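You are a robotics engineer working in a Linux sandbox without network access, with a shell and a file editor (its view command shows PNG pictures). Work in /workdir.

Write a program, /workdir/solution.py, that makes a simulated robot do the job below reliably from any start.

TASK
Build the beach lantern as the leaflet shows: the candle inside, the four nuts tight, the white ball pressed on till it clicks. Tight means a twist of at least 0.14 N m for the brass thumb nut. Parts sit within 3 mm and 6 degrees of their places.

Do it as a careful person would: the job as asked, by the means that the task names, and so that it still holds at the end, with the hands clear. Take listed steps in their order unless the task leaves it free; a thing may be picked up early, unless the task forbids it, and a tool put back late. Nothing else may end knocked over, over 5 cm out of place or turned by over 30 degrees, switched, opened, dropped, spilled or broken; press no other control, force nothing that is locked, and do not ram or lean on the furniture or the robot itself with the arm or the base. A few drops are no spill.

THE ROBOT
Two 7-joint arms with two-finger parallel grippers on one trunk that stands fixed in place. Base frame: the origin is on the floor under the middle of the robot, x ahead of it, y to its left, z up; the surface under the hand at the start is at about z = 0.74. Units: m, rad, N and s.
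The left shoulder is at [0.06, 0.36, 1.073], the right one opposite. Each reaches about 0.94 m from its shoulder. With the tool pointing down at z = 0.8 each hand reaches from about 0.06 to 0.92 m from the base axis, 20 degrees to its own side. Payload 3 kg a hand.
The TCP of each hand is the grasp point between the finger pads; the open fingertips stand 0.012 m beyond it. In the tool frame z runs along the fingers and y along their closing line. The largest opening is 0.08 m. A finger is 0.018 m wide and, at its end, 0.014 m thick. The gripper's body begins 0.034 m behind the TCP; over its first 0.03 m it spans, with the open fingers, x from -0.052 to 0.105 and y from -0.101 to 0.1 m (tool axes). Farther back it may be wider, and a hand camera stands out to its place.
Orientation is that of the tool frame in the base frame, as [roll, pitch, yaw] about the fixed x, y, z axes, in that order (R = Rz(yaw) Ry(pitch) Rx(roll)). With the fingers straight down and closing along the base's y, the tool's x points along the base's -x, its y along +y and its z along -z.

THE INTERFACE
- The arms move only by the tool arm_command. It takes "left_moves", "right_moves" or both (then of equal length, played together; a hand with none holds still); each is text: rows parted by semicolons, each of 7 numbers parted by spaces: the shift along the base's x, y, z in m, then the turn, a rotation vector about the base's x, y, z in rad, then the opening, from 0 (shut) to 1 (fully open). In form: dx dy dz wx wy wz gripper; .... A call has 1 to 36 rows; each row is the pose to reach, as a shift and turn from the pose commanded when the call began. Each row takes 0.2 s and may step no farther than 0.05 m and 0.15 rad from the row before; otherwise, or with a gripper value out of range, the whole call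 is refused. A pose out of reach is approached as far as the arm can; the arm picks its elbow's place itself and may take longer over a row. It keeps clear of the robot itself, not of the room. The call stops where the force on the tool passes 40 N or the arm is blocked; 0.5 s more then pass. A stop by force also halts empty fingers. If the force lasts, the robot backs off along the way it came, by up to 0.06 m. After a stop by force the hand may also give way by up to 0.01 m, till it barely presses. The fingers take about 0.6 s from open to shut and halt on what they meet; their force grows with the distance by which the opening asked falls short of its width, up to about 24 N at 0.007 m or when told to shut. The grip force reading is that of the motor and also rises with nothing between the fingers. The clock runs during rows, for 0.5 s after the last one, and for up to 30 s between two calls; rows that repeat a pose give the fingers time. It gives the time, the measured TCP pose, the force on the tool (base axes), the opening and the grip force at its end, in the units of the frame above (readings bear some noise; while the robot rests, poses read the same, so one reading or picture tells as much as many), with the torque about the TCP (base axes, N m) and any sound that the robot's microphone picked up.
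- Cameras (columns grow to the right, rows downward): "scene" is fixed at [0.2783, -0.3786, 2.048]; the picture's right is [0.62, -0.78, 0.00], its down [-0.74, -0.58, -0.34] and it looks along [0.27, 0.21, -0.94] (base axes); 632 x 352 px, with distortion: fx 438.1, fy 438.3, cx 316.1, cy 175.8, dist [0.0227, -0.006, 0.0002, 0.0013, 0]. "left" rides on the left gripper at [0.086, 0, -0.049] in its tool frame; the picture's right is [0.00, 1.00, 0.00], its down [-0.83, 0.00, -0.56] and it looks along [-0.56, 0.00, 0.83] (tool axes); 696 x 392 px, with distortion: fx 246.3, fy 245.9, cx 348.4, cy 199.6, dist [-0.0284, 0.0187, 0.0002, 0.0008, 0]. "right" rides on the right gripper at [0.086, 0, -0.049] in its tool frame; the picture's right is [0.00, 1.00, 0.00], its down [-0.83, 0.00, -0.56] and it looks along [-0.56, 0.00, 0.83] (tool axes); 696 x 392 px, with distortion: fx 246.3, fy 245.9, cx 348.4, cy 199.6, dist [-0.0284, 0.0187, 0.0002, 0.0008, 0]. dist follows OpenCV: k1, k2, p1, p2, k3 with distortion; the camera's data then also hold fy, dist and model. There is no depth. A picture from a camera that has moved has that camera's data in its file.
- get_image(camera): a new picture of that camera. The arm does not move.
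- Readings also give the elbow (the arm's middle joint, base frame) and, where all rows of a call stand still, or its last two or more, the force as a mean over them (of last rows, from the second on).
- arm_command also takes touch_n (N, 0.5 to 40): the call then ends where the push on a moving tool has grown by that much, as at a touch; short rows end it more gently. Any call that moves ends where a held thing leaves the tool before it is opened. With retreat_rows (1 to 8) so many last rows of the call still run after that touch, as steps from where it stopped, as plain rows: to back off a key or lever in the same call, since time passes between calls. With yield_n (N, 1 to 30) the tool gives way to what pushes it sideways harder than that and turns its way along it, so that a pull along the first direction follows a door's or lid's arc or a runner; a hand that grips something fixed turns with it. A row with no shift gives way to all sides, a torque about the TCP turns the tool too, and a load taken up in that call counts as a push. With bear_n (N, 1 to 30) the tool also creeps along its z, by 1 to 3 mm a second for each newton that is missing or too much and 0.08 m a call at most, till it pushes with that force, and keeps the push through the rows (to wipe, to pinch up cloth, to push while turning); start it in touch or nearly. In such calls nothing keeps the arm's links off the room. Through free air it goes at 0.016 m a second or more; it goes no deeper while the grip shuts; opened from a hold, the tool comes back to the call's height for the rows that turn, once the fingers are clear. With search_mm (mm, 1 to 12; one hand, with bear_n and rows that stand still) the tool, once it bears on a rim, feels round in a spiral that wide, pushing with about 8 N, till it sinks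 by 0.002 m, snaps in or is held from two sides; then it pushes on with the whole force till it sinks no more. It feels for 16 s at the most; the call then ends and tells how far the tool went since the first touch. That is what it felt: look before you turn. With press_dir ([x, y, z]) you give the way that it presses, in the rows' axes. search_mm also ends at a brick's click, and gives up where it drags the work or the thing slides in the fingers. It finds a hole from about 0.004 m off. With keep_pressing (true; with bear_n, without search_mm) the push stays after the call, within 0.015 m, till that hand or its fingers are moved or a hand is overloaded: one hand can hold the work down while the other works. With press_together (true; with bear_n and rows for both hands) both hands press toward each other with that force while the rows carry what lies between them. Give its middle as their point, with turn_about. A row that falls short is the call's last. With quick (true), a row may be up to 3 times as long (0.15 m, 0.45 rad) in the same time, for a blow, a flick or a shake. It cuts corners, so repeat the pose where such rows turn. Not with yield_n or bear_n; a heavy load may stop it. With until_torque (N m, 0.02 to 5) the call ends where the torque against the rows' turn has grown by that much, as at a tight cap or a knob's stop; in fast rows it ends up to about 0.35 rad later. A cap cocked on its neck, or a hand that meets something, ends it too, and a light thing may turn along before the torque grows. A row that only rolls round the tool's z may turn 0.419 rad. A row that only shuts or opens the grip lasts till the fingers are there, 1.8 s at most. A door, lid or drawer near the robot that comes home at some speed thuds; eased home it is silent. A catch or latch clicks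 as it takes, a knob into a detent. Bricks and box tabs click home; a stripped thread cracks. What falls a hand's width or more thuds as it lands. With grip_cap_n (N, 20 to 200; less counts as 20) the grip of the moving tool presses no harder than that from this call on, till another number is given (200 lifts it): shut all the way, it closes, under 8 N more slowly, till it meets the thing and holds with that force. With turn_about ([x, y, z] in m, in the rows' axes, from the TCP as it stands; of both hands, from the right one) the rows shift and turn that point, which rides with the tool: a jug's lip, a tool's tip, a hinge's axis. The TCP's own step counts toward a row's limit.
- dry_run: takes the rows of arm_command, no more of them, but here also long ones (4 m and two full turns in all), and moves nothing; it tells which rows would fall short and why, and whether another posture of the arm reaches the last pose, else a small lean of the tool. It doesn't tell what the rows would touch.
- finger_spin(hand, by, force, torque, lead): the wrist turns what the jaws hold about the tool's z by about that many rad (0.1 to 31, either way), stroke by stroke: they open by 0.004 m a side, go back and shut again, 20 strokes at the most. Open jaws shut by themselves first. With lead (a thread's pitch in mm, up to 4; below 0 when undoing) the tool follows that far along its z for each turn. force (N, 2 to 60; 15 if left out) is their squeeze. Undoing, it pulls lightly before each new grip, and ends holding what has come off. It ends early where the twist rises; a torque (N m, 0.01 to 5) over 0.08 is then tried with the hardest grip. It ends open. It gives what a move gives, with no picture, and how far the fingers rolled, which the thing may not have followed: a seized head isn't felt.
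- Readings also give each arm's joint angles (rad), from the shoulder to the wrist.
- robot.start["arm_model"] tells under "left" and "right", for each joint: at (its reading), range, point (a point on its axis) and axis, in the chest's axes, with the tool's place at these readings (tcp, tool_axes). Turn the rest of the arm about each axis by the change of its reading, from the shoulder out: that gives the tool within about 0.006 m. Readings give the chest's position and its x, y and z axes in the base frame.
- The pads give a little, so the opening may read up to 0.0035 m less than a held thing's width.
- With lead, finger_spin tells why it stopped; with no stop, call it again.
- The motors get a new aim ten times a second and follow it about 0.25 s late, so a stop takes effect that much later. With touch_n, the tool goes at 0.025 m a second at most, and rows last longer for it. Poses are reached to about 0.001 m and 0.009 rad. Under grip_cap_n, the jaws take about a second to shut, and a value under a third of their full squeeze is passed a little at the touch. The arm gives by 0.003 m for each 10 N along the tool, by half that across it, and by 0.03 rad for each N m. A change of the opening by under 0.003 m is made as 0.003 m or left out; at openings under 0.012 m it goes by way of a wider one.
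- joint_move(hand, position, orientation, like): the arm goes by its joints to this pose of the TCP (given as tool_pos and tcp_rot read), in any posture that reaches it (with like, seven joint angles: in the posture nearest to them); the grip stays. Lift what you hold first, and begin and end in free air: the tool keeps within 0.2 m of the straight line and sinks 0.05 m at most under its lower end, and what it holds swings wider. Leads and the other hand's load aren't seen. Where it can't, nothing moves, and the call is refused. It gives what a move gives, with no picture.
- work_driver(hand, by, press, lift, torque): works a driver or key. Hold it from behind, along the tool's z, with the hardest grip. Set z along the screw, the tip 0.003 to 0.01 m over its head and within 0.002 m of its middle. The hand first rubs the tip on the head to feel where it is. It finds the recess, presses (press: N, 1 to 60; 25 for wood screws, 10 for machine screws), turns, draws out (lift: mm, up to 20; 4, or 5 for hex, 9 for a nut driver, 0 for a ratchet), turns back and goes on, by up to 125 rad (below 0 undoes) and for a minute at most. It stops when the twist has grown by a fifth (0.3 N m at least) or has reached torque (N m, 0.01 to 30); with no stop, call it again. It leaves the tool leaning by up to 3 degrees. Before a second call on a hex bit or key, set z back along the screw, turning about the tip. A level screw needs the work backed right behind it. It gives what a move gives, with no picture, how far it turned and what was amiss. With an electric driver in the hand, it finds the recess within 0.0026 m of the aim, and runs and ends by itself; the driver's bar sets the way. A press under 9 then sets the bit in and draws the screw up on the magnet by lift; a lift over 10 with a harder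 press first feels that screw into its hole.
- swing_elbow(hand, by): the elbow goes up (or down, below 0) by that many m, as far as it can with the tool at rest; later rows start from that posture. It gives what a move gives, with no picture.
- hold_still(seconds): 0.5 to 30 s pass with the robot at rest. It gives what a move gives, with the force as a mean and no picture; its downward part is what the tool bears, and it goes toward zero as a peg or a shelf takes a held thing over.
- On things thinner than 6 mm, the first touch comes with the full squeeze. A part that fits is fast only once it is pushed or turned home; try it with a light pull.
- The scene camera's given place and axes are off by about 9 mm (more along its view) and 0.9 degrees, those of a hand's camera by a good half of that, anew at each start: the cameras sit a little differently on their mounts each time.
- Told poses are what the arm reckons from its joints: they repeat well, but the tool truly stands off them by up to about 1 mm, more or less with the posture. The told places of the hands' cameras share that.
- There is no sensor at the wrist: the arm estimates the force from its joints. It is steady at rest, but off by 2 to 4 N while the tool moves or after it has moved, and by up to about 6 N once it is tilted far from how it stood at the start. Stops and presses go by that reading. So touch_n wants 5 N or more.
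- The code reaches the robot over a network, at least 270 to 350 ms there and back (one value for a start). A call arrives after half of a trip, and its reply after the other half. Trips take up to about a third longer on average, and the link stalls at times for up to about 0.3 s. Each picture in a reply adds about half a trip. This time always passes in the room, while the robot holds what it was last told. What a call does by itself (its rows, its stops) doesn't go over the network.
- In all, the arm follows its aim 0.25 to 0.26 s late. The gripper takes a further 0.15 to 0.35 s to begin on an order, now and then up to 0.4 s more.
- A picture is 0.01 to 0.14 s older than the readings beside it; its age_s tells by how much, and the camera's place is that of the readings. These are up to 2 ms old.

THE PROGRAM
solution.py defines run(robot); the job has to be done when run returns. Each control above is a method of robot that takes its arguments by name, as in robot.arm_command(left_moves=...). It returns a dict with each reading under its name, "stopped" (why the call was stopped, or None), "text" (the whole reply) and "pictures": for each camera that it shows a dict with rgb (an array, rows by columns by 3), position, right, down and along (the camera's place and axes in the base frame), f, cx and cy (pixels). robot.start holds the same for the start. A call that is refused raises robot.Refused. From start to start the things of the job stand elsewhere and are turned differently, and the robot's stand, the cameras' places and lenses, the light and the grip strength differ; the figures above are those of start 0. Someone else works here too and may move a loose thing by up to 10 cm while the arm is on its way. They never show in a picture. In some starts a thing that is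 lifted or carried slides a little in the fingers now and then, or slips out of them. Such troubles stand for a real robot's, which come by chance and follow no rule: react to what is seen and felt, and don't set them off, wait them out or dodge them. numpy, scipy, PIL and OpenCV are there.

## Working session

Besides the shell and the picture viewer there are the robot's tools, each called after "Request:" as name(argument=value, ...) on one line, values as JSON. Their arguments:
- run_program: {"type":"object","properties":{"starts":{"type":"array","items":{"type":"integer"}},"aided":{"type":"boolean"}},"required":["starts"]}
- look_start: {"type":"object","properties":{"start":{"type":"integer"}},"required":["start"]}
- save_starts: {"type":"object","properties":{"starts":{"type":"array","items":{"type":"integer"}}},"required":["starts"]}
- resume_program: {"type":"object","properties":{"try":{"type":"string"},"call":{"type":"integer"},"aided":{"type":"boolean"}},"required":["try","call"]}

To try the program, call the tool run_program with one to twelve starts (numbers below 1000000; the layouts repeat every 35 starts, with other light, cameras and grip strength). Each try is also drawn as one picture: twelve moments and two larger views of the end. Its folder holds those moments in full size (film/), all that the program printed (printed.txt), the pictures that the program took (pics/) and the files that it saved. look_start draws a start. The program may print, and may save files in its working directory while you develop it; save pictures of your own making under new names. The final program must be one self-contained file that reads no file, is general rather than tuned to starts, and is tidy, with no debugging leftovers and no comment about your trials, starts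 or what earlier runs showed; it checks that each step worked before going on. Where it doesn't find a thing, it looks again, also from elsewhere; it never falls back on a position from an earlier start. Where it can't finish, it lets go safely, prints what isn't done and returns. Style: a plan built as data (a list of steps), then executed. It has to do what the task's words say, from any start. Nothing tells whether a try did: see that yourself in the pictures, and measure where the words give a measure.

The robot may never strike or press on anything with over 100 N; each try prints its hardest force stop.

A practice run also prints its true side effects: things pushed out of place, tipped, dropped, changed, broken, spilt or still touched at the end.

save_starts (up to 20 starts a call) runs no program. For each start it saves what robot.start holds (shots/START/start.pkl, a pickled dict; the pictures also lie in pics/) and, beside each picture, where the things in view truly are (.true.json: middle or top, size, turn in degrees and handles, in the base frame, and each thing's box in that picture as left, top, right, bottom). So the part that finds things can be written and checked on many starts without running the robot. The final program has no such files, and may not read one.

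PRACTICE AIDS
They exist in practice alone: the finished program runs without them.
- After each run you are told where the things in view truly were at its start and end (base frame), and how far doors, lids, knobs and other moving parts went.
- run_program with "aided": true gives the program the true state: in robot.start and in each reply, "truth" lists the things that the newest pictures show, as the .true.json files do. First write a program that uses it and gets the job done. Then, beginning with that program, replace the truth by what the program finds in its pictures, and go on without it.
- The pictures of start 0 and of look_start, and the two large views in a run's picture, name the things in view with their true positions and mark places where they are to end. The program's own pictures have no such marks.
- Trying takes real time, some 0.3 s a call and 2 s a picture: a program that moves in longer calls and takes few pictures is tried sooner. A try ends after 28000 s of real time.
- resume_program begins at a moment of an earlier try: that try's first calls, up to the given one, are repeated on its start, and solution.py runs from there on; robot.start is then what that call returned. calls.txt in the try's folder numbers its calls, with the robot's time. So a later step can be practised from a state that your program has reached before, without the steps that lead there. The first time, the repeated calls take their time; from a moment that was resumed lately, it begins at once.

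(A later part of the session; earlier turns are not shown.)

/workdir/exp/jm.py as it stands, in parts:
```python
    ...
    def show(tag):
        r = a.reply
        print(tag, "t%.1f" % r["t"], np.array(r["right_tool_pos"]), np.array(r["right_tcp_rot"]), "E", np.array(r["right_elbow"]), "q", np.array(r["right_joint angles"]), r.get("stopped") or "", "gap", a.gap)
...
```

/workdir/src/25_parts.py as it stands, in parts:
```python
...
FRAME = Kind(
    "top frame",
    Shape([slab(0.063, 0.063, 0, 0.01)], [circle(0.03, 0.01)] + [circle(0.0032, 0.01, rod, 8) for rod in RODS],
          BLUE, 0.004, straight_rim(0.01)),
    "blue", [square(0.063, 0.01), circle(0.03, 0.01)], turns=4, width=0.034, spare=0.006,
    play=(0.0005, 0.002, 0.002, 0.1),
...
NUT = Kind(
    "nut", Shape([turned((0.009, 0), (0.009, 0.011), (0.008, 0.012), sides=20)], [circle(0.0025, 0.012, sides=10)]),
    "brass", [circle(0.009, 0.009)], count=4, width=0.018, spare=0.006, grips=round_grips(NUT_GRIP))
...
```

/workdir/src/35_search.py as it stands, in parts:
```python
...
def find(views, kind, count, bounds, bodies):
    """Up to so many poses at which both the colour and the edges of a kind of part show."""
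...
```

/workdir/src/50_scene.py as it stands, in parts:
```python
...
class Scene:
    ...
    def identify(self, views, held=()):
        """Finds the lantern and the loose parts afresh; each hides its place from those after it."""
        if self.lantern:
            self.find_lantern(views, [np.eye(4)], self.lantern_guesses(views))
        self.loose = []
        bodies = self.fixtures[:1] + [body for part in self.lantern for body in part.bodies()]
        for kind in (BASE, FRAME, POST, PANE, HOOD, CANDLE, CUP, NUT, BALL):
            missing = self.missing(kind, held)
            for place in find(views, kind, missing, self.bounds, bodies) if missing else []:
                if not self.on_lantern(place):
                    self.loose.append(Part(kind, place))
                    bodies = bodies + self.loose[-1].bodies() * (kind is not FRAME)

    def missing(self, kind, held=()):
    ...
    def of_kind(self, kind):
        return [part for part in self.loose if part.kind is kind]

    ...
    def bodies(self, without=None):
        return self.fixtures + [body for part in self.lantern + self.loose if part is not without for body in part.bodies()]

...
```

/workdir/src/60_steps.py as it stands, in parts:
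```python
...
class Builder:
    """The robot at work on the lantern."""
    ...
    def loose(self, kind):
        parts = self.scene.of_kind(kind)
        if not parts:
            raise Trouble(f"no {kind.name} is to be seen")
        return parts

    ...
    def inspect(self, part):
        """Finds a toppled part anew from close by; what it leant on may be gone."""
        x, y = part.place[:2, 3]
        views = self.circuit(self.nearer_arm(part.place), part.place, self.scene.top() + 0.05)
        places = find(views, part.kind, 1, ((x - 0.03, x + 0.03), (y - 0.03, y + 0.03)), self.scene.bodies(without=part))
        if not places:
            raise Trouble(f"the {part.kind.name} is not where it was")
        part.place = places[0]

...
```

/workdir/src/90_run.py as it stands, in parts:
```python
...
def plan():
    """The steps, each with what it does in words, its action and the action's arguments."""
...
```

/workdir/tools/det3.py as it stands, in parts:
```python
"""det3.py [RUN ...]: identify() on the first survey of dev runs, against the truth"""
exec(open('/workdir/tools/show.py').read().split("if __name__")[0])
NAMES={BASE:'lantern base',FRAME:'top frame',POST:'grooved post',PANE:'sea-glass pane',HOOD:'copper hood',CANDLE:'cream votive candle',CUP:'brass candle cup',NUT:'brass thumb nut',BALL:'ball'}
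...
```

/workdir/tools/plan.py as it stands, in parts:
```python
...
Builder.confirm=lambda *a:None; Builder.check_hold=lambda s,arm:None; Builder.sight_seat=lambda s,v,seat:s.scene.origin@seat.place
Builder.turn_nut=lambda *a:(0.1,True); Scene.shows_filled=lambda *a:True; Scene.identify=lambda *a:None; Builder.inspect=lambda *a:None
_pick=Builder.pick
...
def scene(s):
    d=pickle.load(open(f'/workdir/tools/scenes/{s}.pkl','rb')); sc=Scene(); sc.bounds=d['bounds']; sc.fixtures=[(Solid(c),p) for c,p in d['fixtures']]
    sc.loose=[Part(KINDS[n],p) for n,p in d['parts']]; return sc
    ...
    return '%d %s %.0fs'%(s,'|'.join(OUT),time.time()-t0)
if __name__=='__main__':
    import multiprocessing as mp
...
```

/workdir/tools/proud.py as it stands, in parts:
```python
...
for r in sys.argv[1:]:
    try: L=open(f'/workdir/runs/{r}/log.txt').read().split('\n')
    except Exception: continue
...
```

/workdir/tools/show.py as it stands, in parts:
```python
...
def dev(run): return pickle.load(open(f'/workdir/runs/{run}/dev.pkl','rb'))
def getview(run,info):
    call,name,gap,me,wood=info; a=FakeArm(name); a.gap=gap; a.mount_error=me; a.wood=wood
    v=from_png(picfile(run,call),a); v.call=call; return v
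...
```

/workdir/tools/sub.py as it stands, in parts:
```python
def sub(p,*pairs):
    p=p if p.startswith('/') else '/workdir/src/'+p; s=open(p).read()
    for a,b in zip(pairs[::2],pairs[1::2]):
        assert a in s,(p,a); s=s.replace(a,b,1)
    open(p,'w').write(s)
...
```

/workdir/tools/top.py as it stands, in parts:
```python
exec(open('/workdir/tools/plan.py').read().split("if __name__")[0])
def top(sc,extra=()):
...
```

```bash
cd /workdir; cat > /tmp/e5.py <<'E'
exec(open('/workdir/tools/sub.py').read())
sub('50_scene.py','''        bodies = self.fixtures[:1] + [body for part in self.lantern for body in part.bodies()]
''','','find(views, kind, missing, self.bounds, bodies)','find(views, kind, missing, self.bounds, self.screens())',
'''                    bodies = bodies + self.loose[-1].bodies() * (kind is not FRAME)
''','''
    def screens(self, without=None):
        """The leaflet and the parts that may hide others."""
        parts = self.lantern + [part for part in self.loose if part is not without and part.kind is not FRAME]
        return self.fixtures[:1] + [body for part in parts for body in part.bodies()]
''')
sub('60_steps.py','(y - 0.03, y + 0.03)), self.scene.bodies(without=part))','(y - 0.03, y + 0.03)), self.scene.screens(without=part))')
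E
python3 /tmp/e5.py; cat > /tmp/ins.py <<'E'
exec(open('/workdir/tools/plan.py').read().split("if __name__")[0].replace("Builder.inspect=lambda *a:None","").replace("Scene.identify=lambda *a:None;","").replace("Scene.shows_filled=lambda *a:True; ","Scene.shows_filled=lambda *a:True"))
exec(open('/workdir/tools/show.py').read().split("if __name__")[0].split("\n",2)[2])
for run in ('015_start5','016_start31'):
    V=[getview(run,i) for i in dev(run)['surveys'][0]]
    b=Builder(R); b.scene=scene(int(run.split('start')[1])); p=[p for p in b.scene.loose if not p.stands][0]; print(p.middle,p.place[:3,2])
    b.circuit=lambda *a:V[9:14]; b.inspect(p); print(p.middle,p.place[:3,2])
    b.scene.identify(V[:9]); print([(q.middle,q.place[2,2].round(2)) for q in b.scene.of_kind(NUT)],len(b.scene.loose))
E
python3 /tmp/ins.py; python3 tools/plan.py 5 31 | cut -c1-200; python3 tools/build.py
```

```text
[ 0.861 -0.035  0.749] [ 0.97  -0.241  0.021]
[ 0.858 -0.035  0.75 ] [ 0.997 -0.078 -0.008]
[(array([ 0.522, -0.084,  0.746]), np.float64(1.0)), (array([ 0.86 , -0.035,  0.749]), np.float64(0.04)), (array([ 0.767, -0.143,  0.746]), np.float64(1.0)), (array([ 0.613, -0.124,  0.746]), np.float64(1.0))] 18
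[0.742 0.061 0.749] [ 0.915 -0.403  0.012]
[0.745 0.065 0.745] [-0.938  0.346  0.029]
[(array([0.467, 0.033, 0.746]), np.float64(1.0)), (array([ 0.578, -0.285,  0.746]), np.float64(1.0)), (array([ 0.761, -0.343,  0.746]), np.float64(1.0)), (array([0.741, 0.061, 0.749]), np.float64(0.06))] 18
5 site 0.49,0.05|nut r8.0/8|STRETCH0.72|right 89>21|hood r2.9/30 7s
31 move nut 0.47,0.03|site 0.48,0.04|move ndle 0.90,-0.37|ndle r3.5/5|nut l8.1/18|right 89>41 9s
```

Request:
run_program(starts=[75,66,47,56,70,61,67,44,60,99,71,62])

```text
start 75: the program ran to its end; ended at 3062 s after 1082 calls; force stops 0; side effects: none; picture: runs/022_start75/film.png
truly, at the start (base frame, m): lantern base middle [0.679, -0.023, 0.809], turned 88.0 degrees; grooved post middle [0.62, 0.122, 0.802], turned -75.0 degrees; sea-glass pane middle [0.781, 0.091, 0.795], turned -6.0 degrees; grooved post middle [0.608, 0.17, 0.802], turned -75.0 degrees; sea-glass pane middle [0.786, 0.141, 0.795], turned -6.0 degrees; grooved post middle [0.595, 0.219, 0.802], turned -75.0 degrees; sea-glass pane middle [0.791, 0.191, 0.795], turned -6.0 degrees; grooved post middle [0.582, 0.267, 0.802], turned -75.0 degrees; sea-glass pane middle [0.796, 0.24, 0.795], turned -6.0 degrees; brass candle cup middle [0.597, -0.238, 0.749], turned -68.0 degrees; cream votive candle middle [0.494, -0.28, 0.769], turned 96.0 degrees; top frame middle [0.774, -0.291, 0.745], turned -96.0 degrees; copper hood middle [0.919, -0.378, 0.768], turned -84.0 degrees; brass thumb nut middle [0.767, -0.144, 0.746], turned -76.0 degrees; brass thumb nut middle [0.613, -0.124, 0.746], turned -15.0 degrees; brass thumb nut middle [0.86, -0.035, 0.749], turned 80.0 degrees
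truly, at the end (base frame, m): lantern base middle [0.491, 0.053, 0.809], turned 103.0 degrees; grooved post middle [0.526, 0.108, 0.808], turned -168.0 degrees; sea-glass pane middle [0.481, 0.098, 0.809], turned 13.0 degrees; grooved post middle [0.547, 0.017, 0.808], turned 103.0 degrees; sea-glass pane middle [0.537, 0.063, 0.809], turned -77.0 degrees; grooved post middle [0.435, 0.088, 0.808], turned -78.0 degrees; sea-glass pane middle [0.501, 0.007, 0.809], turned 13.0 degrees; grooved post middle [0.455, -0.003, 0.808], turned 13.0 degrees; sea-glass pane middle [0.445, 0.042, 0.809], turned -77.0 degrees; brass candle cup middle [0.49, 0.053, 0.765], turned -39.0 degrees; cream votive candle middle [0.49, 0.052, 0.788], turned 123.0 degrees; top frame middle [0.491, 0.053, 0.865], turned -77.0 degrees; copper hood middle [0.919, -0.378, 0.768], turned -84.0 degrees; brass thumb nut middle [0.455, -0.004, 0.876], turned -59.0 degrees; brass thumb nut middle [0.434, 0.088, 0.876], turned 7.0 degrees; brass thumb nut middle [0.526, 0.108, 0.876], turned -38.0 degrees
Could not tighten nut 4: the nut does not grow tight.
Could not tighten nut 4: the nut does not grow tight.
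Could not tighten nut 4: the nut does not grow tight.
Could not tighten nut 4: the nut does not grow tight.
Could not tighten nut 4: the nut does not grow tight.
Not done: tighten nut 4; set the hood into the frame; set the ball on the hood's pin; press the ball till it clicks.

start 66: the program ran to its end; ended at 2136 s after 794 calls; force stops 1, the hardest at 40 N; side effects: none; picture: runs/022_start66/film.png
truly, at the start (base frame, m): lantern base middle [0.657, -0.085, 0.809], turned -78.0 degrees; grooved post middle [0.618, 0.115, 0.802], turned -86.0 degrees; sea-glass pane middle [0.717, 0.128, 0.795], turned 2.0 degrees; grooved post middle [0.615, 0.165, 0.802], turned -86.0 degrees; sea-glass pane middle [0.715, 0.178, 0.795], turned 2.0 degrees; grooved post middle [0.611, 0.215, 0.802], turned -86.0 degrees; sea-glass pane middle [0.714, 0.228, 0.795], turned 2.0 degrees; grooved post middle [0.608, 0.265, 0.802], turned -86.0 degrees; sea-glass pane middle [0.712, 0.278, 0.795], turned 2.0 degrees; brass candle cup middle [0.517, -0.105, 0.749], turned -63.0 degrees; cream votive candle middle [0.903, -0.372, 0.769], turned -37.0 degrees; top frame middle [0.738, -0.238, 0.745], turned -90.0 degrees; copper hood middle [0.63, -0.367, 0.768], turned -7.0 degrees; brass thumb nut middle [0.467, 0.034, 0.746], turned 97.0 degrees; brass thumb nut middle [0.741, 0.061, 0.749], turned -106.0 degrees; brass thumb nut middle [0.579, -0.285, 0.746], turned 9.0 degrees
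truly, at the end (base frame, m): 
Could not lay the top frame on: the top frame won't go in.
Could not screw nut 1 on: the nut is not where it was.
Could not screw nut 4 on: the hand met something on its way to the nut.
Could not screw nut 4 on: the left hand was stopped on its way.
Could not screw nut 4 on: the left hand was stopped on its way.
Could not screw nut 4 on: the left hand was stopped on its way.
Could not screw nut 4 on: the left hand was stopped on its way.
Could not take the hands away: the left hand was stopped on its way.
Could not take the hands away: the left hand was stopped on its way.
Not done: screw nut 4 on; tighten nut 1; tighten nut 2; tighten nut 3; tighten nut 4; set the hood into the frame; set the ball on the hood's pin; press the ball till it clicks.

start 47: the program ran to its end; ended at 786 s after 328 calls; force stops 0; side effects: none; picture: runs/022_start47/film.png
truly, at the start (base frame, m): lantern base middle [0.708, -0.042, 0.809], turned -102.0 degrees; grooved post middle [0.645, 0.102, 0.802], turned -93.0 degrees; sea-glass pane middle [0.789, 0.102, 0.795], turned 8.0 degrees; grooved post middle [0.647, 0.152, 0.802], turned -93.0 degrees; sea-glass pane middle [0.782, 0.151, 0.795], turned 8.0 degrees; grooved post middle [0.649, 0.202, 0.802], turned -93.0 degrees; sea-glass pane middle [0.775, 0.201, 0.795], turned 8.0 degrees; grooved post middle [0.652, 0.252, 0.802], turned -93.0 degrees; sea-glass pane middle [0.768, 0.25, 0.795], turned 8.0 degrees; brass candle cup middle [0.64, -0.335, 0.749], turned 84.0 degrees; cream votive candle middle [0.558, -0.032, 0.769], turned 118.0 degrees; top frame middle [0.766, -0.235, 0.745], turned -96.0 degrees; copper hood middle [0.708, -0.457, 0.768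], turned -135.0 degrees; brass thumb nut middle [0.903, -0.303, 0.746], turned 107.0 degrees; brass thumb nut middle [0.731, -0.157, 0.75], turned -126.0 degrees; brass thumb nut middle [0.551, 0.118, 0.746], turned -125.0 degrees
truly, at the end (base frame, m): lantern base middle [0.441, -0.078, 0.809], turned -57.0 degrees; grooved post middle [0.375, -0.065, 0.808], turned -57.0 degrees; sea-glass pane middle [0.789, 0.102, 0.795], turned 8.0 degrees; grooved post middle [0.616, 0.205, 0.756], turned 177.0 degrees; sea-glass pane middle [0.782, 0.151, 0.795], turned 8.0 degrees; grooved post middle [0.427, -0.144, 0.808], turned 33.0 degrees; sea-glass pane middle [0.775, 0.201, 0.795], turned 8.0 degrees; grooved post middle [0.506, -0.092, 0.808], turned 124.0 degrees; sea-glass pane middle [0.768, 0.25, 0.795], turned 8.0 degrees; brass candle cup middle [0.441, -0.078, 0.765], turned 120.0 degrees; cream votive candle middle [0.443, -0.077, 0.788], turned 105.0 degrees; top frame middle [0.766, -0.235, 0.745], turned -96.0 degrees; copper hood middle [0.708, -0.457, 0.768], turned -135.0 degrees; brass thumb nut middle [0.903, -0.303, 0.746], turned 107.0 degrees; brass thumb nut middle [0.731, -0.157, 0.75], turned -126.0 degrees; brass thumb nut middle [0.551, 0.118, 0.746], turned -125.0 degrees
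Could not slide post 2 over its rod: the left hand was stopped on its way.
Could not slide post 2 over its rod: the post is not where it was.
Could not slide post 4 over its rod: no post is to be seen.
Could not slide post 4 over its rod: the post is not where it was.
Could not slide post 4 over its rod: no post is to be seen.
Could not slide post 4 over its rod: no post is to be seen.
Could not slide post 4 over its rod: the post is not where it was.
Not done: slide post 4 over its rod; slide pane 1 into its grooves; slide pane 2 into its grooves; slide pane 3 into its grooves; slide pane 4 into its grooves; lay the top frame on; screw nut 1 on; screw nut 2 on; screw nut 3 on; screw nut 4 on; tighten nut 1; tighten nut 2; tighten nut 3; tighten nut 4; set the hood into the frame; set the ball on the hood's pin; press the ball till it clicks.

start 56: the program ran to its end; ended at 1785 s after 579 calls; force stops 0; side effects: none; picture: runs/022_start56/film.png
truly, at the start (base frame, m): lantern base middle [0.605, -0.064, 0.809], turned 19.0 degrees; grooved post middle [0.59, 0.123, 0.802], turned -100.0 degrees; sea-glass pane middle [0.745, 0.099, 0.795], turned -9.0 degrees; grooved post middle [0.598, 0.172, 0.802], turned -100.0 degrees; sea-glass pane middle [0.753, 0.148, 0.795], turned -9.0 degrees; grooved post middle [0.607, 0.222, 0.802], turned -100.0 degrees; sea-glass pane middle [0.761, 0.197, 0.795], turned -9.0 degrees; grooved post middle [0.616, 0.271, 0.802], turned -100.0 degrees; sea-glass pane middle [0.768, 0.247, 0.795], turned -9.0 degrees; brass candle cup middle [0.692, -0.231, 0.749], turned -168.0 degrees; cream votive candle middle [0.444, -0.251, 0.769], turned 136.0 degrees; top frame middle [0.901, -0.403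, 0.745], turned 155.0 degrees; copper hood middle [0.561, -0.398, 0.768], turned -107.0 degrees; brass thumb nut middle [0.867, 0.274, 0.746], turned -7.0 degrees; brass thumb nut middle [0.759, -0.307, 0.746], turned 147.0 degrees; brass thumb nut middle [0.774, -0.202, 0.746], turned 157.0 degrees
truly, at the end (base frame, m): lantern base middle [0.519, -0.04, 0.809], turned -13.0 degrees; grooved post middle [0.575, -0.005, 0.808], turned 168.0 degrees; grooved post middle [0.483, 0.017, 0.808], turned -104.0 degrees; grooved post middle [0.462, -0.075, 0.808], turned -12.0 degrees; sea-glass pane middle [0.509, -0.086, 0.809], turned -13.0 degrees; grooved post middle [0.555, -0.096, 0.808], turned 77.0 degrees; sea-glass pane middle [0.473, -0.029, 0.809], turned -103.0 degrees; top frame middle [0.519, -0.039, 0.865], turned 167.0 degrees; copper hood middle [0.52, -0.038, 0.891], turned -75.0 degrees; brass thumb nut middle [0.554, -0.096, 0.876], turned -52.0 degrees; brass thumb nut middle [0.575, -0.004, 0.876], turned -180.0 degrees; brass thumb nut middle [0.463, -0.075, 0.876], turned 171.0 degrees; brass thumb nut middle [0.483, 0.016, 0.876], turned -28.0 degrees; white ball middle [0.52, -0.038, 0.919], turned 101.0 degrees; peg strip middle [0.604, 0.198, 0.755], turned -100.0 degrees
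Could not set the cup into the base: the cup is not where it was.
The lantern is built.

start 70: the program ran to its end; ended at 1919 s after 613 calls; force stops 0; side effects: none; picture: runs/022_start70/film.png
truly, at the start (base frame, m): lantern base middle [0.628, -0.096, 0.809], turned -86.0 degrees; grooved post middle [0.66, 0.034, 0.802], turned -82.0 degrees; sea-glass pane middle [0.756, 0.054, 0.795], turned -3.0 degrees; grooved post middle [0.653, 0.083, 0.802], turned -82.0 degrees; sea-glass pane middle [0.759, 0.104, 0.795], turned -3.0 degrees; grooved post middle [0.646, 0.133, 0.802], turned -82.0 degrees; sea-glass pane middle [0.762, 0.154, 0.795], turned -3.0 degrees; grooved post middle [0.639, 0.182, 0.802], turned -82.0 degrees; sea-glass pane middle [0.765, 0.204, 0.795], turned -3.0 degrees; brass candle cup middle [0.486, -0.144, 0.749], turned 26.0 degrees; cream votive candle middle [0.489, -0.053, 0.769], turned -21.0 degrees; top frame middle [0.744, -0.299, 0.745], turned -102.0 degrees; copper hood middle [0.634, -0.442, 0.768], turned 156.0 degrees; brass thumb nut middle [0.604, 0.258, 0.746], turned -80.0 degrees; brass thumb nut middle [0.81, -0.028, 0.746], turned 147.0 degrees; brass thumb nut middle [0.883, -0.343, 0.746], turned -138.0 degrees
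truly, at the end (base frame, m): lantern base middle [0.506, 0.01, 0.809], turned -86.0 degrees; grooved post middle [0.463, -0.041, 0.808], turned 4.0 degrees; sea-glass pane middle [0.553, 0.014, 0.809], turned -86.0 degrees; grooved post middle [0.557, -0.034, 0.808], turned 95.0 degrees; sea-glass pane middle [0.509, -0.037, 0.809], turned 4.0 degrees; grooved post middle [0.456, 0.053, 0.808], turned -83.0 degrees; sea-glass pane middle [0.46, 0.006, 0.809], turned -86.0 degrees; grooved post middle [0.549, 0.061, 0.808], turned -176.0 degrees; top frame middle [0.506, 0.01, 0.865], turned -85.0 degrees; copper hood middle [0.505, 0.011, 0.891], turned -155.0 degrees; brass thumb nut middle [0.549, 0.06, 0.876], turned -112.0 degrees; brass thumb nut middle [0.456, 0.053, 0.876], turned 167.0 degrees; brass thumb nut middle [0.556, -0.034, 0.876], turned -172.0 degrees; brass thumb nut middle [0.463, -0.041, 0.876], turned 41.0 degrees; white ball middle [0.505, 0.011, 0.919], turned -124.0 degrees
Could not stand the candle in the cup: the candle is not where it was.
The lantern is built.

start 61: the program ran to its end; ended at 762 s after 340 calls; force stops 0; side effects: none; picture: runs/022_start61/film.png
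truly, at the start (base frame, m): lantern base middle [0.649, -0.09, 0.809], turned 18.0 degrees; grooved post middle [0.642, 0.041, 0.802], turned -84.0 degrees; sea-glass pane middle [0.753, 0.051, 0.795], turned -4.0 degrees; grooved post middle [0.637, 0.091, 0.802], turned -84.0 degrees; sea-glass pane middle [0.756, 0.101, 0.795], turned -4.0 degrees; grooved post middle [0.632, 0.14, 0.802], turned -84.0 degrees; sea-glass pane middle [0.76, 0.15, 0.795], turned -4.0 degrees; grooved post middle [0.626, 0.19, 0.802], turned -84.0 degrees; sea-glass pane middle [0.763, 0.2, 0.795], turned -4.0 degrees; brass candle cup middle [0.605, -0.26, 0.749], turned -117.0 degrees; cream votive candle middle [0.672, -0.457, 0.769], turned 12.0 degrees; top frame middle [0.724, -0.294, 0.745], turned -1.0 degrees; copper hood middle [0.473, -0.27, 0.768], turned 2.0 degrees; brass thumb nut middle [0.64, 0.269, 0.746], turned 63.0 degrees; brass thumb nut middle [0.456, 0.042, 0.746], turned 12.0 degrees; brass thumb nut middle [0.53, -0.1, 0.746], turned -132.0 degrees
truly, at the end (base frame, m): lantern base middle [0.49, 0.031, 0.809], turned 2.0 degrees; grooved post middle [0.534, 0.08, 0.808], turned -178.0 degrees; sea-glass pane middle [0.753, 0.051, 0.795], turned -4.0 degrees; grooved post middle [0.445, -0.018, 0.808], turned 3.0 degrees; sea-glass pane middle [0.756, 0.101, 0.795], turned -4.0 degrees; grooved post middle [0.638, 0.125, 0.759], turned -82.0 degrees; sea-glass pane middle [0.76, 0.15, 0.795], turned -4.0 degrees; grooved post middle [0.441, 0.076, 0.808], turned -87.0 degrees; sea-glass pane middle [0.763, 0.2, 0.795], turned -4.0 degrees; brass candle cup middle [0.49, 0.03, 0.765], turned -71.0 degrees; cream votive candle middle [0.49,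 0.029, 0.788], turned 59.0 degrees; top frame middle [0.724, -0.294, 0.745], turned -1.0 degrees; copper hood middle [0.473, -0.27, 0.768], turned 2.0 degrees; brass thumb nut middle [0.64, 0.269, 0.746], turned 63.0 degrees; brass thumb nut middle [0.48, 0.19, 0.746], turned 27.0 degrees; brass thumb nut middle [0.53, -0.1, 0.746], turned -132.0 degrees
Could not slide post 1 over its rod: the right hand fell short.
Could not slide post 2 over its rod: the left hand was stopped on its way.
Could not slide post 4 over its rod: no post is to be seen.
Could not slide post 4 over its rod: no post is to be seen.
Could not slide post 4 over its rod: no post is to be seen.
Could not slide post 4 over its rod: no post is to be seen.
Could not slide post 4 over its rod: no post is to be seen.
Not done: slide post 4 over its rod; slide pane 1 into its grooves; slide pane 2 into its grooves; slide pane 3 into its grooves; slide pane 4 into its grooves; lay the top frame on; screw nut 1 on; screw nut 2 on; screw nut 3 on; screw nut 4 on; tighten nut 1; tighten nut 2; tighten nut 3; tighten nut 4; set the hood into the frame; set the ball on the hood's pin; press the ball till it clicks.

start 67: the program ran to its end; ended at 1917 s after 632 calls; force stops 0; side effects: none; picture: runs/022_start67/film.png
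truly, at the start (base frame, m): lantern base middle [0.602, -0.143, 0.809], turned 3.0 degrees; grooved post middle [0.72, 0.035, 0.802], turned -91.0 degrees; sea-glass pane middle [0.819, 0.071, 0.795], turned -7.0 degrees; grooved post middle [0.721, 0.085, 0.802], turned -91.0 degrees; sea-glass pane middle [0.825, 0.12, 0.795], turned -7.0 degrees; grooved post middle [0.722, 0.135, 0.802], turned -91.0 degrees; sea-glass pane middle [0.831, 0.17, 0.795], turned -7.0 degrees; grooved post middle [0.723, 0.185, 0.802], turned -91.0 degrees; sea-glass pane middle [0.838, 0.22, 0.795], turned -7.0 degrees; brass candle cup middle [0.896, -0.344, 0.749], turned 180.0 degrees; cream votive candle middle [0.895, -0.431, 0.769], turned -24.0 degrees; top frame middle [0.759, -0.277, 0.745], turned -86.0 degrees; copper hood middle [0.668, -0.492, 0.768], turned -158.0 degrees; brass thumb nut middle [0.601, 0.026, 0.746], turned 132.0 degrees; brass thumb nut middle [0.828, -0.229, 0.746], turned -33.0 degrees; brass thumb nut middle [0.608, -0.308, 0.746], turned -106.0 degrees
truly, at the end (base frame, m): lantern base middle [0.479, -0.033, 0.809], turned 12.0 degrees; grooved post middle [0.534, -0.069, 0.808], turned 101.0 degrees; grooved post middle [0.424, 0.004, 0.808], turned -80.0 degrees; sea-glass pane middle [0.489, -0.079, 0.809], turned 12.0 degrees; grooved post middle [0.443, -0.089, 0.808], turned 12.0 degrees; sea-glass pane middle [0.433, -0.043, 0.809], turned -78.0 degrees; grooved post middle [0.516, 0.023, 0.808], turned -169.0 degrees; sea-glass pane middle [0.471, 0.013, 0.809], turned 12.0 degrees; top frame middle [0.479, -0.032, 0.865], turned -79.0 degrees; copper hood middle [0.48, -0.032, 0.891], turned -88.0 degrees; brass thumb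 nut middle [0.442, -0.088, 0.876], turned 101.0 degrees; brass thumb nut middle [0.534, -0.07, 0.876], turned -20.0 degrees; brass thumb nut middle [0.516, 0.023, 0.876], turned -91.0 degrees; brass thumb nut middle [0.423, 0.004, 0.876], turned 7.0 degrees; white ball middle [0.48, -0.032, 0.919], turned -130.0 degrees
Could not stand the candle in the cup: the candle is not where it was.
Could not slide pane 1 into its grooves: the left hand was stopped on its way.
The lantern is built.

start 44: the program ran to its end; ended at 2048 s after 728 calls; force stops 0; side effects: none; picture: runs/022_start44/film.png
truly, at the start (base frame, m): lantern base middle [0.749, -0.062, 0.809], turned -92.0 degrees; grooved post middle [0.72, 0.127, 0.802], turned -88.0 degrees; sea-glass pane middle [0.818, 0.103, 0.795], turned -12.0 degrees; grooved post middle [0.718, 0.177, 0.802], turned -88.0 degrees; sea-glass pane middle [0.828, 0.152, 0.795], turned -12.0 degrees; grooved post middle [0.716, 0.227, 0.802], turned -88.0 degrees; sea-glass pane middle [0.839, 0.201, 0.795], turned -12.0 degrees; grooved post middle [0.714, 0.277, 0.802], turned -88.0 degrees; sea-glass pane middle [0.849, 0.25, 0.795], turned -12.0 degrees; brass candle cup middle [0.67, -0.426, 0.749], turned -101.0 degrees; cream votive candle middle [0.558, -0.111, 0.769], turned 169.0 degrees; top frame middle [0.802, -0.273, 0.745], turned -6.0 degrees; copper hood middle [0.925, -0.434, 0.768], turned 127.0 degrees; brass thumb nut middle [0.867, -0.124, 0.754], turned -86.0 degrees; brass thumb nut middle [0.678, -0.204, 0.746], turned -152.0 degrees; brass thumb nut middle [0.658, 0.13, 0.746], turned -120.0 degrees
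truly, at the end (base frame, m): lantern base middle [0.47, 0.03, 0.809], turned -123.0 degrees; grooved post middle [0.405, 0.016, 0.808], turned -34.0 degrees; sea-glass pane middle [0.496, 0.069, 0.809], turned -33.0 degrees; grooved post middle [0.483, -0.035, 0.808], turned 58.0 degrees; sea-glass pane middle [0.445, -0.01, 0.809], turned -34.0 degrees; grooved post middle [0.535, 0.044, 0.808], turned 147.0 degrees; grooved post middle [0.456, 0.095, 0.808], turned -121.0 degrees; top frame middle [0.47, 0.029, 0.865], turned 57.0 degrees; copper hood middle [0.47, 0.03, 0.891], turned 180.0 degrees; brass thumb nut middle [0.534, 0.044, 0.876], turned -39.0 degrees; brass thumb nut middle [0.484, -0.035, 0.876], turned -145.0 degrees; brass thumb nut middle [0.455, 0.095, 0.876], turned -156.0 degrees; brass thumb nut middle [0.405, 0.016, 0.876], turned -66.0 degrees; white ball middle [0.47, 0.03, 0.919], turned -62.0 degrees
Could not screw nut 4 on: the lantern turns with the nut.
Could not tighten nut 4: the nut does not grow tight.
The lantern is built.

start 60: the program ran to its end; ended at 1859 s after 610 calls; force stops 0; side effects: none; picture: runs/022_start60/film.png
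truly, at the start (base frame, m): lantern base middle [0.638, -0.059, 0.809], turned -78.0 degrees; grooved post middle [0.631, 0.074, 0.802], turned -89.0 degrees; sea-glass pane middle [0.733, 0.09, 0.795], turned 0.0 degrees; grooved post middle [0.63, 0.124, 0.802], turned -89.0 degrees; sea-glass pane middle [0.733, 0.14, 0.795], turned 0.0 degrees; grooved post middle [0.629, 0.174, 0.802], turned -89.0 degrees; sea-glass pane middle [0.733, 0.19, 0.795], turned 0.0 degrees; grooved post middle [0.628, 0.224, 0.802], turned -89.0 degrees; sea-glass pane middle [0.733, 0.24, 0.795], turned 0.0 degrees; brass candle cup middle [0.726, -0.239, 0.749], turned -63.0 degrees; cream votive candle middle [0.431, -0.05, 0.769], turned 103.0 degrees; top frame middle [0.569, -0.422, 0.745], turned 128.0 degrees; copper hood middle [0.822, -0.436, 0.768], turned -150.0 degrees; brass thumb nut middle [0.553, 0.08, 0.746], turned 169.0 degrees; brass thumb nut middle [0.815, 0.123, 0.746], turned -126.0 degrees; brass thumb nut middle [0.507, -0.208, 0.746], turned -80.0 degrees
truly, at the end (base frame, m): lantern base middle [0.446, -0.017, 0.809], turned -53.0 degrees; grooved post middle [0.38, -0.008, 0.808], turned -53.0 degrees; grooved post middle [0.437, -0.084, 0.808], turned 37.0 degrees; sea-glass pane middle [0.475, -0.056, 0.809], turned -143.0 degrees; grooved post middle [0.512, -0.027, 0.808], turned 127.0 degrees; sea-glass pane middle [0.409, -0.047, 0.809], turned -53.0 degrees; grooved post middle [0.455, 0.048, 0.808], turned -143.0 degrees; top frame middle [0.446, -0.018, 0.865], turned -143.0 degrees; copper hood middle [0.446, -0.017, 0.891], turned -68.0 degrees; brass thumb nut middle [0.437, -0.083, 0.876], turned 136.0 degrees; brass thumb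 nut middle [0.511, -0.026, 0.876], turned -158.0 degrees; brass thumb nut middle [0.454, 0.048, 0.876], turned -63.0 degrees; brass thumb nut middle [0.38, -0.009, 0.876], turned 178.0 degrees; white ball middle [0.446, -0.017, 0.919], turned 61.0 degrees
The lantern is built.

start 99: the program ran to its end; ended at 1801 s after 608 calls; force stops 0; side effects: none; picture: runs/022_start99/film.png
truly, at the start (base frame, m): lantern base middle [0.404, -0.319, 0.809], turned 118.0 degrees; grooved post middle [0.469, 0.012, 0.802], turned -114.0 degrees; sea-glass pane middle [0.731, 0.03, 0.795], turned -5.0 degrees; grooved post middle [0.489, 0.058, 0.802], turned -114.0 degrees; sea-glass pane middle [0.735, 0.08, 0.795], turned -5.0 degrees; grooved post middle [0.51, 0.104, 0.802], turned -114.0 degrees; sea-glass pane middle [0.739, 0.13, 0.795], turned -5.0 degrees; grooved post middle [0.53, 0.149, 0.802], turned -114.0 degrees; sea-glass pane middle [0.743, 0.179, 0.795], turned -5.0 degrees; brass candle cup middle [0.581, -0.216, 0.749], turned -104.0 degrees; cream votive candle middle [0.494, -0.107, 0.769], turned -164.0 degrees; top frame middle [0.752, -0.304, 0.745], turned -94.0 degrees; copper hood middle [0.796, -0.495, 0.768], turned 77.0 degrees; brass thumb nut middle [0.606, -0.094, 0.746], turned 120.0 degrees; brass thumb nut middle [0.709, -0.104, 0.746], turned 122.0 degrees; brass thumb nut middle [0.692, -0.199, 0.746], turned 57.0 degrees
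truly, at the end (base frame, m): lantern base middle [0.438, -0.099, 0.809], turned 176.0 degrees; grooved post middle [0.388, -0.142, 0.808], turned -4.0 degrees; grooved post middle [0.395, -0.049, 0.808], turned -95.0 degrees; sea-glass pane middle [0.436, -0.145, 0.809], turned -4.0 degrees; grooved post middle [0.482, -0.149, 0.808], turned 86.0 degrees; sea-glass pane middle [0.391, -0.096, 0.809], turned -94.0 degrees; top frame middle [0.439, -0.099, 0.865], turned -94.0 degrees; copper hood middle [0.438, -0.099, 0.891], turned 148.0 degrees; brass thumb nut middle [0.488, -0.056, 0.876], turned 89.0 degrees; brass thumb nut middle [0.482, -0.149, 0.876], turned 123.0 degrees; brass thumb nut middle [0.395, -0.049, 0.876], turned 74.0 degrees; brass thumb nut middle [0.388, -0.143, 0.876], turned 169.0 degrees; white ball middle [0.438, -0.099, 0.919], turned 45.0 degrees; peg strip middle [0.5, 0.083, 0.755], turned -114.0 degrees
Could not slide post 4 over its rod: the left hand was stopped on its way.
Could not slide pane 4 into its grooves: the pane does not show in its place.
The lantern is built.

start 71: the program ran to its end; ended at 1857 s after 619 calls; force stops 0; side effects: none; picture: runs/022_start71/film.png
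truly, at the start (base frame, m): lantern base middle [0.559, -0.142, 0.809], turned -37.0 degrees; grooved post middle [0.591, 0.011, 0.802], turned -118.0 degrees; sea-glass pane middle [0.807, -0.001, 0.795], turned -2.0 degrees; grooved post middle [0.615, 0.055, 0.802], turned -118.0 degrees; sea-glass pane middle [0.808, 0.049, 0.795], turned -2.0 degrees; grooved post middle [0.638, 0.1, 0.802], turned -118.0 degrees; sea-glass pane middle [0.81, 0.099, 0.795], turned -2.0 degrees; grooved post middle [0.661, 0.144, 0.802], turned -118.0 degrees; sea-glass pane middle [0.811, 0.149, 0.795], turned -2.0 degrees; brass candle cup middle [0.576, -0.345, 0.749], turned 20.0 degrees; cream votive candle middle [0.835, -0.497, 0.769], turned 71.0 degrees; top frame middle [0.78, -0.35, 0.745], turned 0.0 degrees; copper hood middle [0.701, -0.525, 0.768], turned -124.0 degrees; brass thumb nut middle [0.755, -0.17, 0.746], turned -19.0 degrees; brass thumb nut middle [0.708, -0.208, 0.746], turned -79.0 degrees; brass thumb nut middle [0.556, -0.417, 0.746], turned 60.0 degrees
truly, at the end (base frame, m): lantern base middle [0.441, 0.043, 0.809], turned -25.0 degrees; grooved post middle [0.503, 0.066, 0.808], turned 155.0 degrees; grooved post middle [0.418, 0.106, 0.808], turned -115.0 degrees; grooved post middle [0.378, 0.021, 0.808], turned -25.0 degrees; sea-glass pane middle [0.42, 0.001, 0.809], turned -25.0 degrees; grooved post middle [0.463, -0.019, 0.808], turned 64.0 degrees; top frame middle [0.441, 0.044, 0.865], turned 65.0 degrees; copper hood middle [0.442, 0.045, 0.891], turned -60.0 degrees; brass thumb nut middle [0.463, -0.019, 0.876], turned 10.0 degrees; brass thumb nut middle [0.419, 0.106, 0.876], turned -56.0 degrees; brass thumb nut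 middle [0.504, 0.065, 0.876], turned 104.0 degrees; brass thumb nut middle [0.378, 0.021, 0.876], turned 138.0 degrees; white ball middle [0.442, 0.045, 0.919], turned -96.0 degrees
Could not screw nut 3 on: the nut is not where it was.
The lantern is built.

start 62: the program ran to its end; ended at 2210 s after 753 calls; force stops 0; side effects: none; picture: runs/022_start62/film.png
truly, at the start (base frame, m): lantern base middle [0.71, -0.037, 0.809], turned -89.0 degrees; grooved post middle [0.643, 0.121, 0.802], turned -90.0 degrees; sea-glass pane middle [0.784, 0.102, 0.795], turned 3.0 degrees; grooved post middle [0.642, 0.171, 0.802], turned -90.0 degrees; sea-glass pane middle [0.781, 0.152, 0.795], turned 3.0 degrees; grooved post middle [0.642, 0.221, 0.802], turned -90.0 degrees; sea-glass pane middle [0.778, 0.202, 0.795], turned 3.0 degrees; grooved post middle [0.642, 0.271, 0.802], turned -90.0 degrees; sea-glass pane middle [0.775, 0.252, 0.795], turned 3.0 degrees; brass candle cup middle [0.499, -0.089, 0.749], turned 14.0 degrees; cream votive candle middle [0.566, -0.288, 0.769], turned -141.0 degrees; top frame middle [0.788, -0.237, 0.745], turned -90.0 degrees; copper hood middle [0.806, -0.385, 0.768], turned -162.0 degrees; brass thumb nut middle [0.542, 0.06, 0.746], turned 156.0 degrees; brass thumb nut middle [0.656, -0.211, 0.746], turned 14.0 degrees; brass thumb nut middle [0.89, 0.232, 0.746], turned -123.0 degrees
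truly, at the end (base frame, m): lantern base middle [0.508, -0.073, 0.809], turned -113.0 degrees; grooved post middle [0.484, -0.011, 0.808], turned -112.0 degrees; grooved post middle [0.447, -0.098, 0.808], turned -23.0 degrees; sea-glass pane middle [0.491, -0.116, 0.809], turned -23.0 degrees; grooved post middle [0.534, -0.135, 0.808], turned 67.0 degrees; grooved post middle [0.57, -0.048, 0.808], turned 157.0 degrees; sea-glass pane middle [0.528, -0.03, 0.809], turned -23.0 degrees; top frame middle [0.509, -0.073, 0.865], turned -113.0 degrees; copper hood middle [0.51, -0.073, 0.891], turned -124.0 degrees; brass thumb nut middle [0.447, -0.098, 0.876], turned 110.0 degrees; brass thumb nut middle [0.57, -0.048, 0.876], turned 12.0 degrees; brass thumb nut middle [0.533, -0.135, 0.876], turned -152.0 degrees; brass thumb nut middle [0.483, -0.012, 0.876], turned 114.0 degrees; white ball middle [0.51, -0.073, 0.919], turned 177.0 degrees; peg strip middle [0.642, 0.196, 0.755], turned -90.0 degrees
Could not screw nut 4 on: the left hand was stopped on its way.
Could not screw nut 4 on: the lantern is not to be seen.
Could not tighten nut 2: the lantern is not to be seen.
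The lantern is built.
```

```bash
cd /workdir; for r in runs/022_*; do echo -n "$r $(stat -c %y $r/log.txt | cut -c12-16) "; tail -1 $r/log.txt; done; echo; grep -a -B1 "RAISED" runs/022_*/log.txt | grep -av "^--" | sed 's|runs/022_start||; s|/log.txt||; s/; the commanded pose.*//; s/Trouble//' | cut -c1-170
```

```text
runs/022_start44 08:44 [728 2048] END 235 MB
runs/022_start47 07:33 [328 786] END 237 MB
runs/022_start56 08:29 [579 1785] END 236 MB
runs/022_start60 08:35 [610 1859] END 236 MB
runs/022_start61 07:32 [340 761] END 237 MB
runs/022_start62 08:45 [753 2210] END 236 MB
runs/022_start66 08:41 [794 2136] END 237 MB
runs/022_start67 08:34 [632 1917] END 237 MB
runs/022_start70 08:34 [613 1919] END 236 MB
runs/022_start71 08:37 [619 1857] END 236 MB
runs/022_start75 09:34 [1082 3062] END 237 MB
runs/022_start99 08:30 [608 1800] END 236 MB

44-[443 1364] f234 LANTERN 485.3,86.8 y2.6
44:[443 1364] RAISED ('the lantern turns with the nut')
44-[596 1752] f347 LANTERN 469.9,29.4 y57.4
44:[596 1752] RAISED ('the nut does not grow tight')
47-[132 303] L  {} 647.1,151.5,959.2 F -1.2,-0.6,1.3 gap 0.0 stopped in row 8 (left hand): the held thing left the tool
47:[132 303] RAISED ('the left hand was stopped on its way')
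47-[161 376] f34 post 785.5,441.4,740.7 y105.7 d2.7 sh 0.29 68
47:[161 376] RAISED ('the post is not where it was')
47-[229 532] STEP 7 slide post 4 over its rod
47:[229 532] RAISED ('no post is to be seen')
47-[254 599] f55 post 455.5,442.6,750 y99.1 d2.6 sh 0.18 26
47:[254 599] RAISED ('the post is not where it was')
47-[277 648] STEP 7 slide post 4 over its rod
47:[277 648] RAISED ('no post is to be seen')
47-[301 707] STEP 7 slide post 4 over its rod
47:[301 707] RAISED ('no post is to be seen')
47-[326 780] f59 post 782.4,442.4,750.1 y-2.3 d2.7 sh 0.27 41
47:[326 780] RAISED ('the post is not where it was')
56-[63 152] f3 cup 692.8,-226.5,740.1 y0.0 d4.2 sh 0.11 6
56:[63 152] RAISED ('the cup is not where it was')
61-[132 295] PROUD post -0.2
61:[134 299] RAISED ('the right hand fell short')
61-[178 403] L  {} 525.4,104.9,1008.2 F 0.3,1.1,-0.4 gap 0.0 stopped in row 6 (left hand): the held thing left the tool
61:[178 403] RAISED ('the left hand was stopped on its way')
61-[248 552] STEP 7 slide post 4 over its rod
61:[248 552] RAISED ('no post is to be seen')
61-[271 599] STEP 7 slide post 4 over its rod
61:[271 599] RAISED ('no post is to be seen')
61-[294 654] STEP 7 slide post 4 over its rod
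61:[294 654] RAISED ('no post is to be seen')
61-[317 707] STEP 7 slide post 4 over its rod
61:[317 707] RAISED ('no post is to be seen')
61-[340 761] STEP 7 slide post 4 over its rod
61:[340 761] RAISED ('no post is to be seen')
62-[515 1520] L  {} 536.4,180.3,925.8 F -0.5,-1.1,-1.2 gap 0.0 stopped in row 10 (left hand): the held thing left the tool
62:[515 1520] RAISED ('the left hand was stopped on its way')
62-[559 1738] L finger_spin {'by': 18.0, 'torque': 0.15} 533.4,-133.7,892.6 F -1.5,-1.2,-1 gap 0.0285  {'fingers rolled': 17.994, 'strokes': 7}
62:[562 1743] RAISED ('the lantern is not to be seen')
62-[612 1872] L finger_spin {'by': 0.4, 'torque': 0.2} 444.8,-100.6,884.8 F -0.4,-2.2,-0.6 gap 0.0285 the twist at the wrist rose to the torque asked for {'fingers rolled
62:[615 1874] RAISED ('the lantern is not to be seen')
66-[368 775] R   436.8,34.5,890.8 F -0.2,-0.5,1.3 gap 0.0335 TOUCH 
66:[370 778] RAISED ("the top frame won't go in")
66-[458 936] f176 nut 761.3,-341.3,740.3 y-0.0 d0.6 sh 0.07 30
66:[458 936] RAISED ('the nut is not where it was')
66-[617 1716] L   738.9,62.4,785.4 F 1.2,1.3,1.8 gap 0.0296 stopped in row 10 (left hand): the arm was blocked
66:[617 1716] RAISED ('the hand met something on its way to the nut')
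66-[661 1826] L  {} 684.5,-39.5,798.7 F -0.6,0.6,1.2 gap 0.0177 stopped in row 27 (left hand): the arm was blocked
66:[661 1826] RAISED ('the left hand was stopped on its way')
66-[685 1880] L  {} 724.4,74.3,806.9 F 1,-0.2,0.8 gap 0.0174 stopped in row 4 (left hand): the arm was blocked (forearm on something outside)
66:[685 1880] RAISED ('the left hand was stopped on its way')
66-[711 1939] L  {} 737.8,69.8,806.8 F 0.4,0.2,2.2 gap 0.0174 stopped in row 5 (left hand): the arm was blocked (forearm on something outside)
66:[711 1939] RAISED ('the left hand was stopped on its way')
66-[735 1995] L  {} 735.4,64.8,797.4 F -0.3,-0.3,-0.5 gap 0.0172 stopped in row 6 (left hand): the force on the tool passed its limit at 40 N (the readings are from after
66:[735 1995] RAISED ('the left hand was stopped on its way')
66-[737 2000] L  {} 734.9,62.7,794 F -1.1,-0.1,2 gap 0.0172 stopped in row 9 (left hand): the arm was blocked
66:[737 2000] RAISED ('the left hand was stopped on its way')
66-[763 2061] L  {} 731.2,69.8,802 F -0.6,0.7,1.7 gap 0.0172 stopped in row 4 (left hand): the arm was blocked (forearm on something outside)
66:[763 2061] RAISED ('the left hand was stopped on its way')
67-[98 228] f15 candle 894.4,-432,740.4 y0.0 d2.3 sh 0.13 9
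67:[98 228] RAISED ('the candle is not where it was')
67-[240 534] L  {} 837.8,218.5,916.2 F 1.8,-0.2,2.1 gap 0.0 stopped in row 6 (left hand): the held thing left the tool
67:[240 534] RAISED ('the left hand was stopped on its way')
70-[98 242] f15 candle 379.4,-131,739.9 y-0.0 d1.5 sh 0.37 25
70:[98 242] RAISED ('the candle is not where it was')
71-[416 1129] f187 nut 596.7,-409.8,740.2 y-0.0 d3.2 sh 0.28 10
71:[416 1129] RAISED ('the nut is not where it was')
75-[640 1996] f462 LANTERN 489.8,50.7 y102.4
75:[640 1996] RAISED ('the nut does not grow tight')
75-[751 2265] f527 LANTERN 490.1,51.5 y102.7
75:[751 2265] RAISED ('the nut does not grow tight')
75-[859 2526] f592 LANTERN 490.3,52.5 y102.7
75:[859 2526] RAISED ('the nut does not grow tight')
75-[969 2789] f657 LANTERN 490,52.6 y103.1
75:[969 2789] RAISED ('the nut does not grow tight')
75-[1080 3054] f722 LANTERN 490.5,52.9 y102.7
75:[1080 3054] RAISED ('the nut does not grow tight')
99-[191 401] L  {} 508.1,105.2,882.9 F -0.9,0.1,1 gap 0.0 stopped in row 5 (left hand): the held thing left the tool
99:[191 401] RAISED ('the left hand was stopped on its way')
99-[323 673] f98 FILLED pane False 0.65 [0.63 0.67] 37 d 0,-0.4,-0.2
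99:[323 673] RAISED ('the pane does not show in its place')
```

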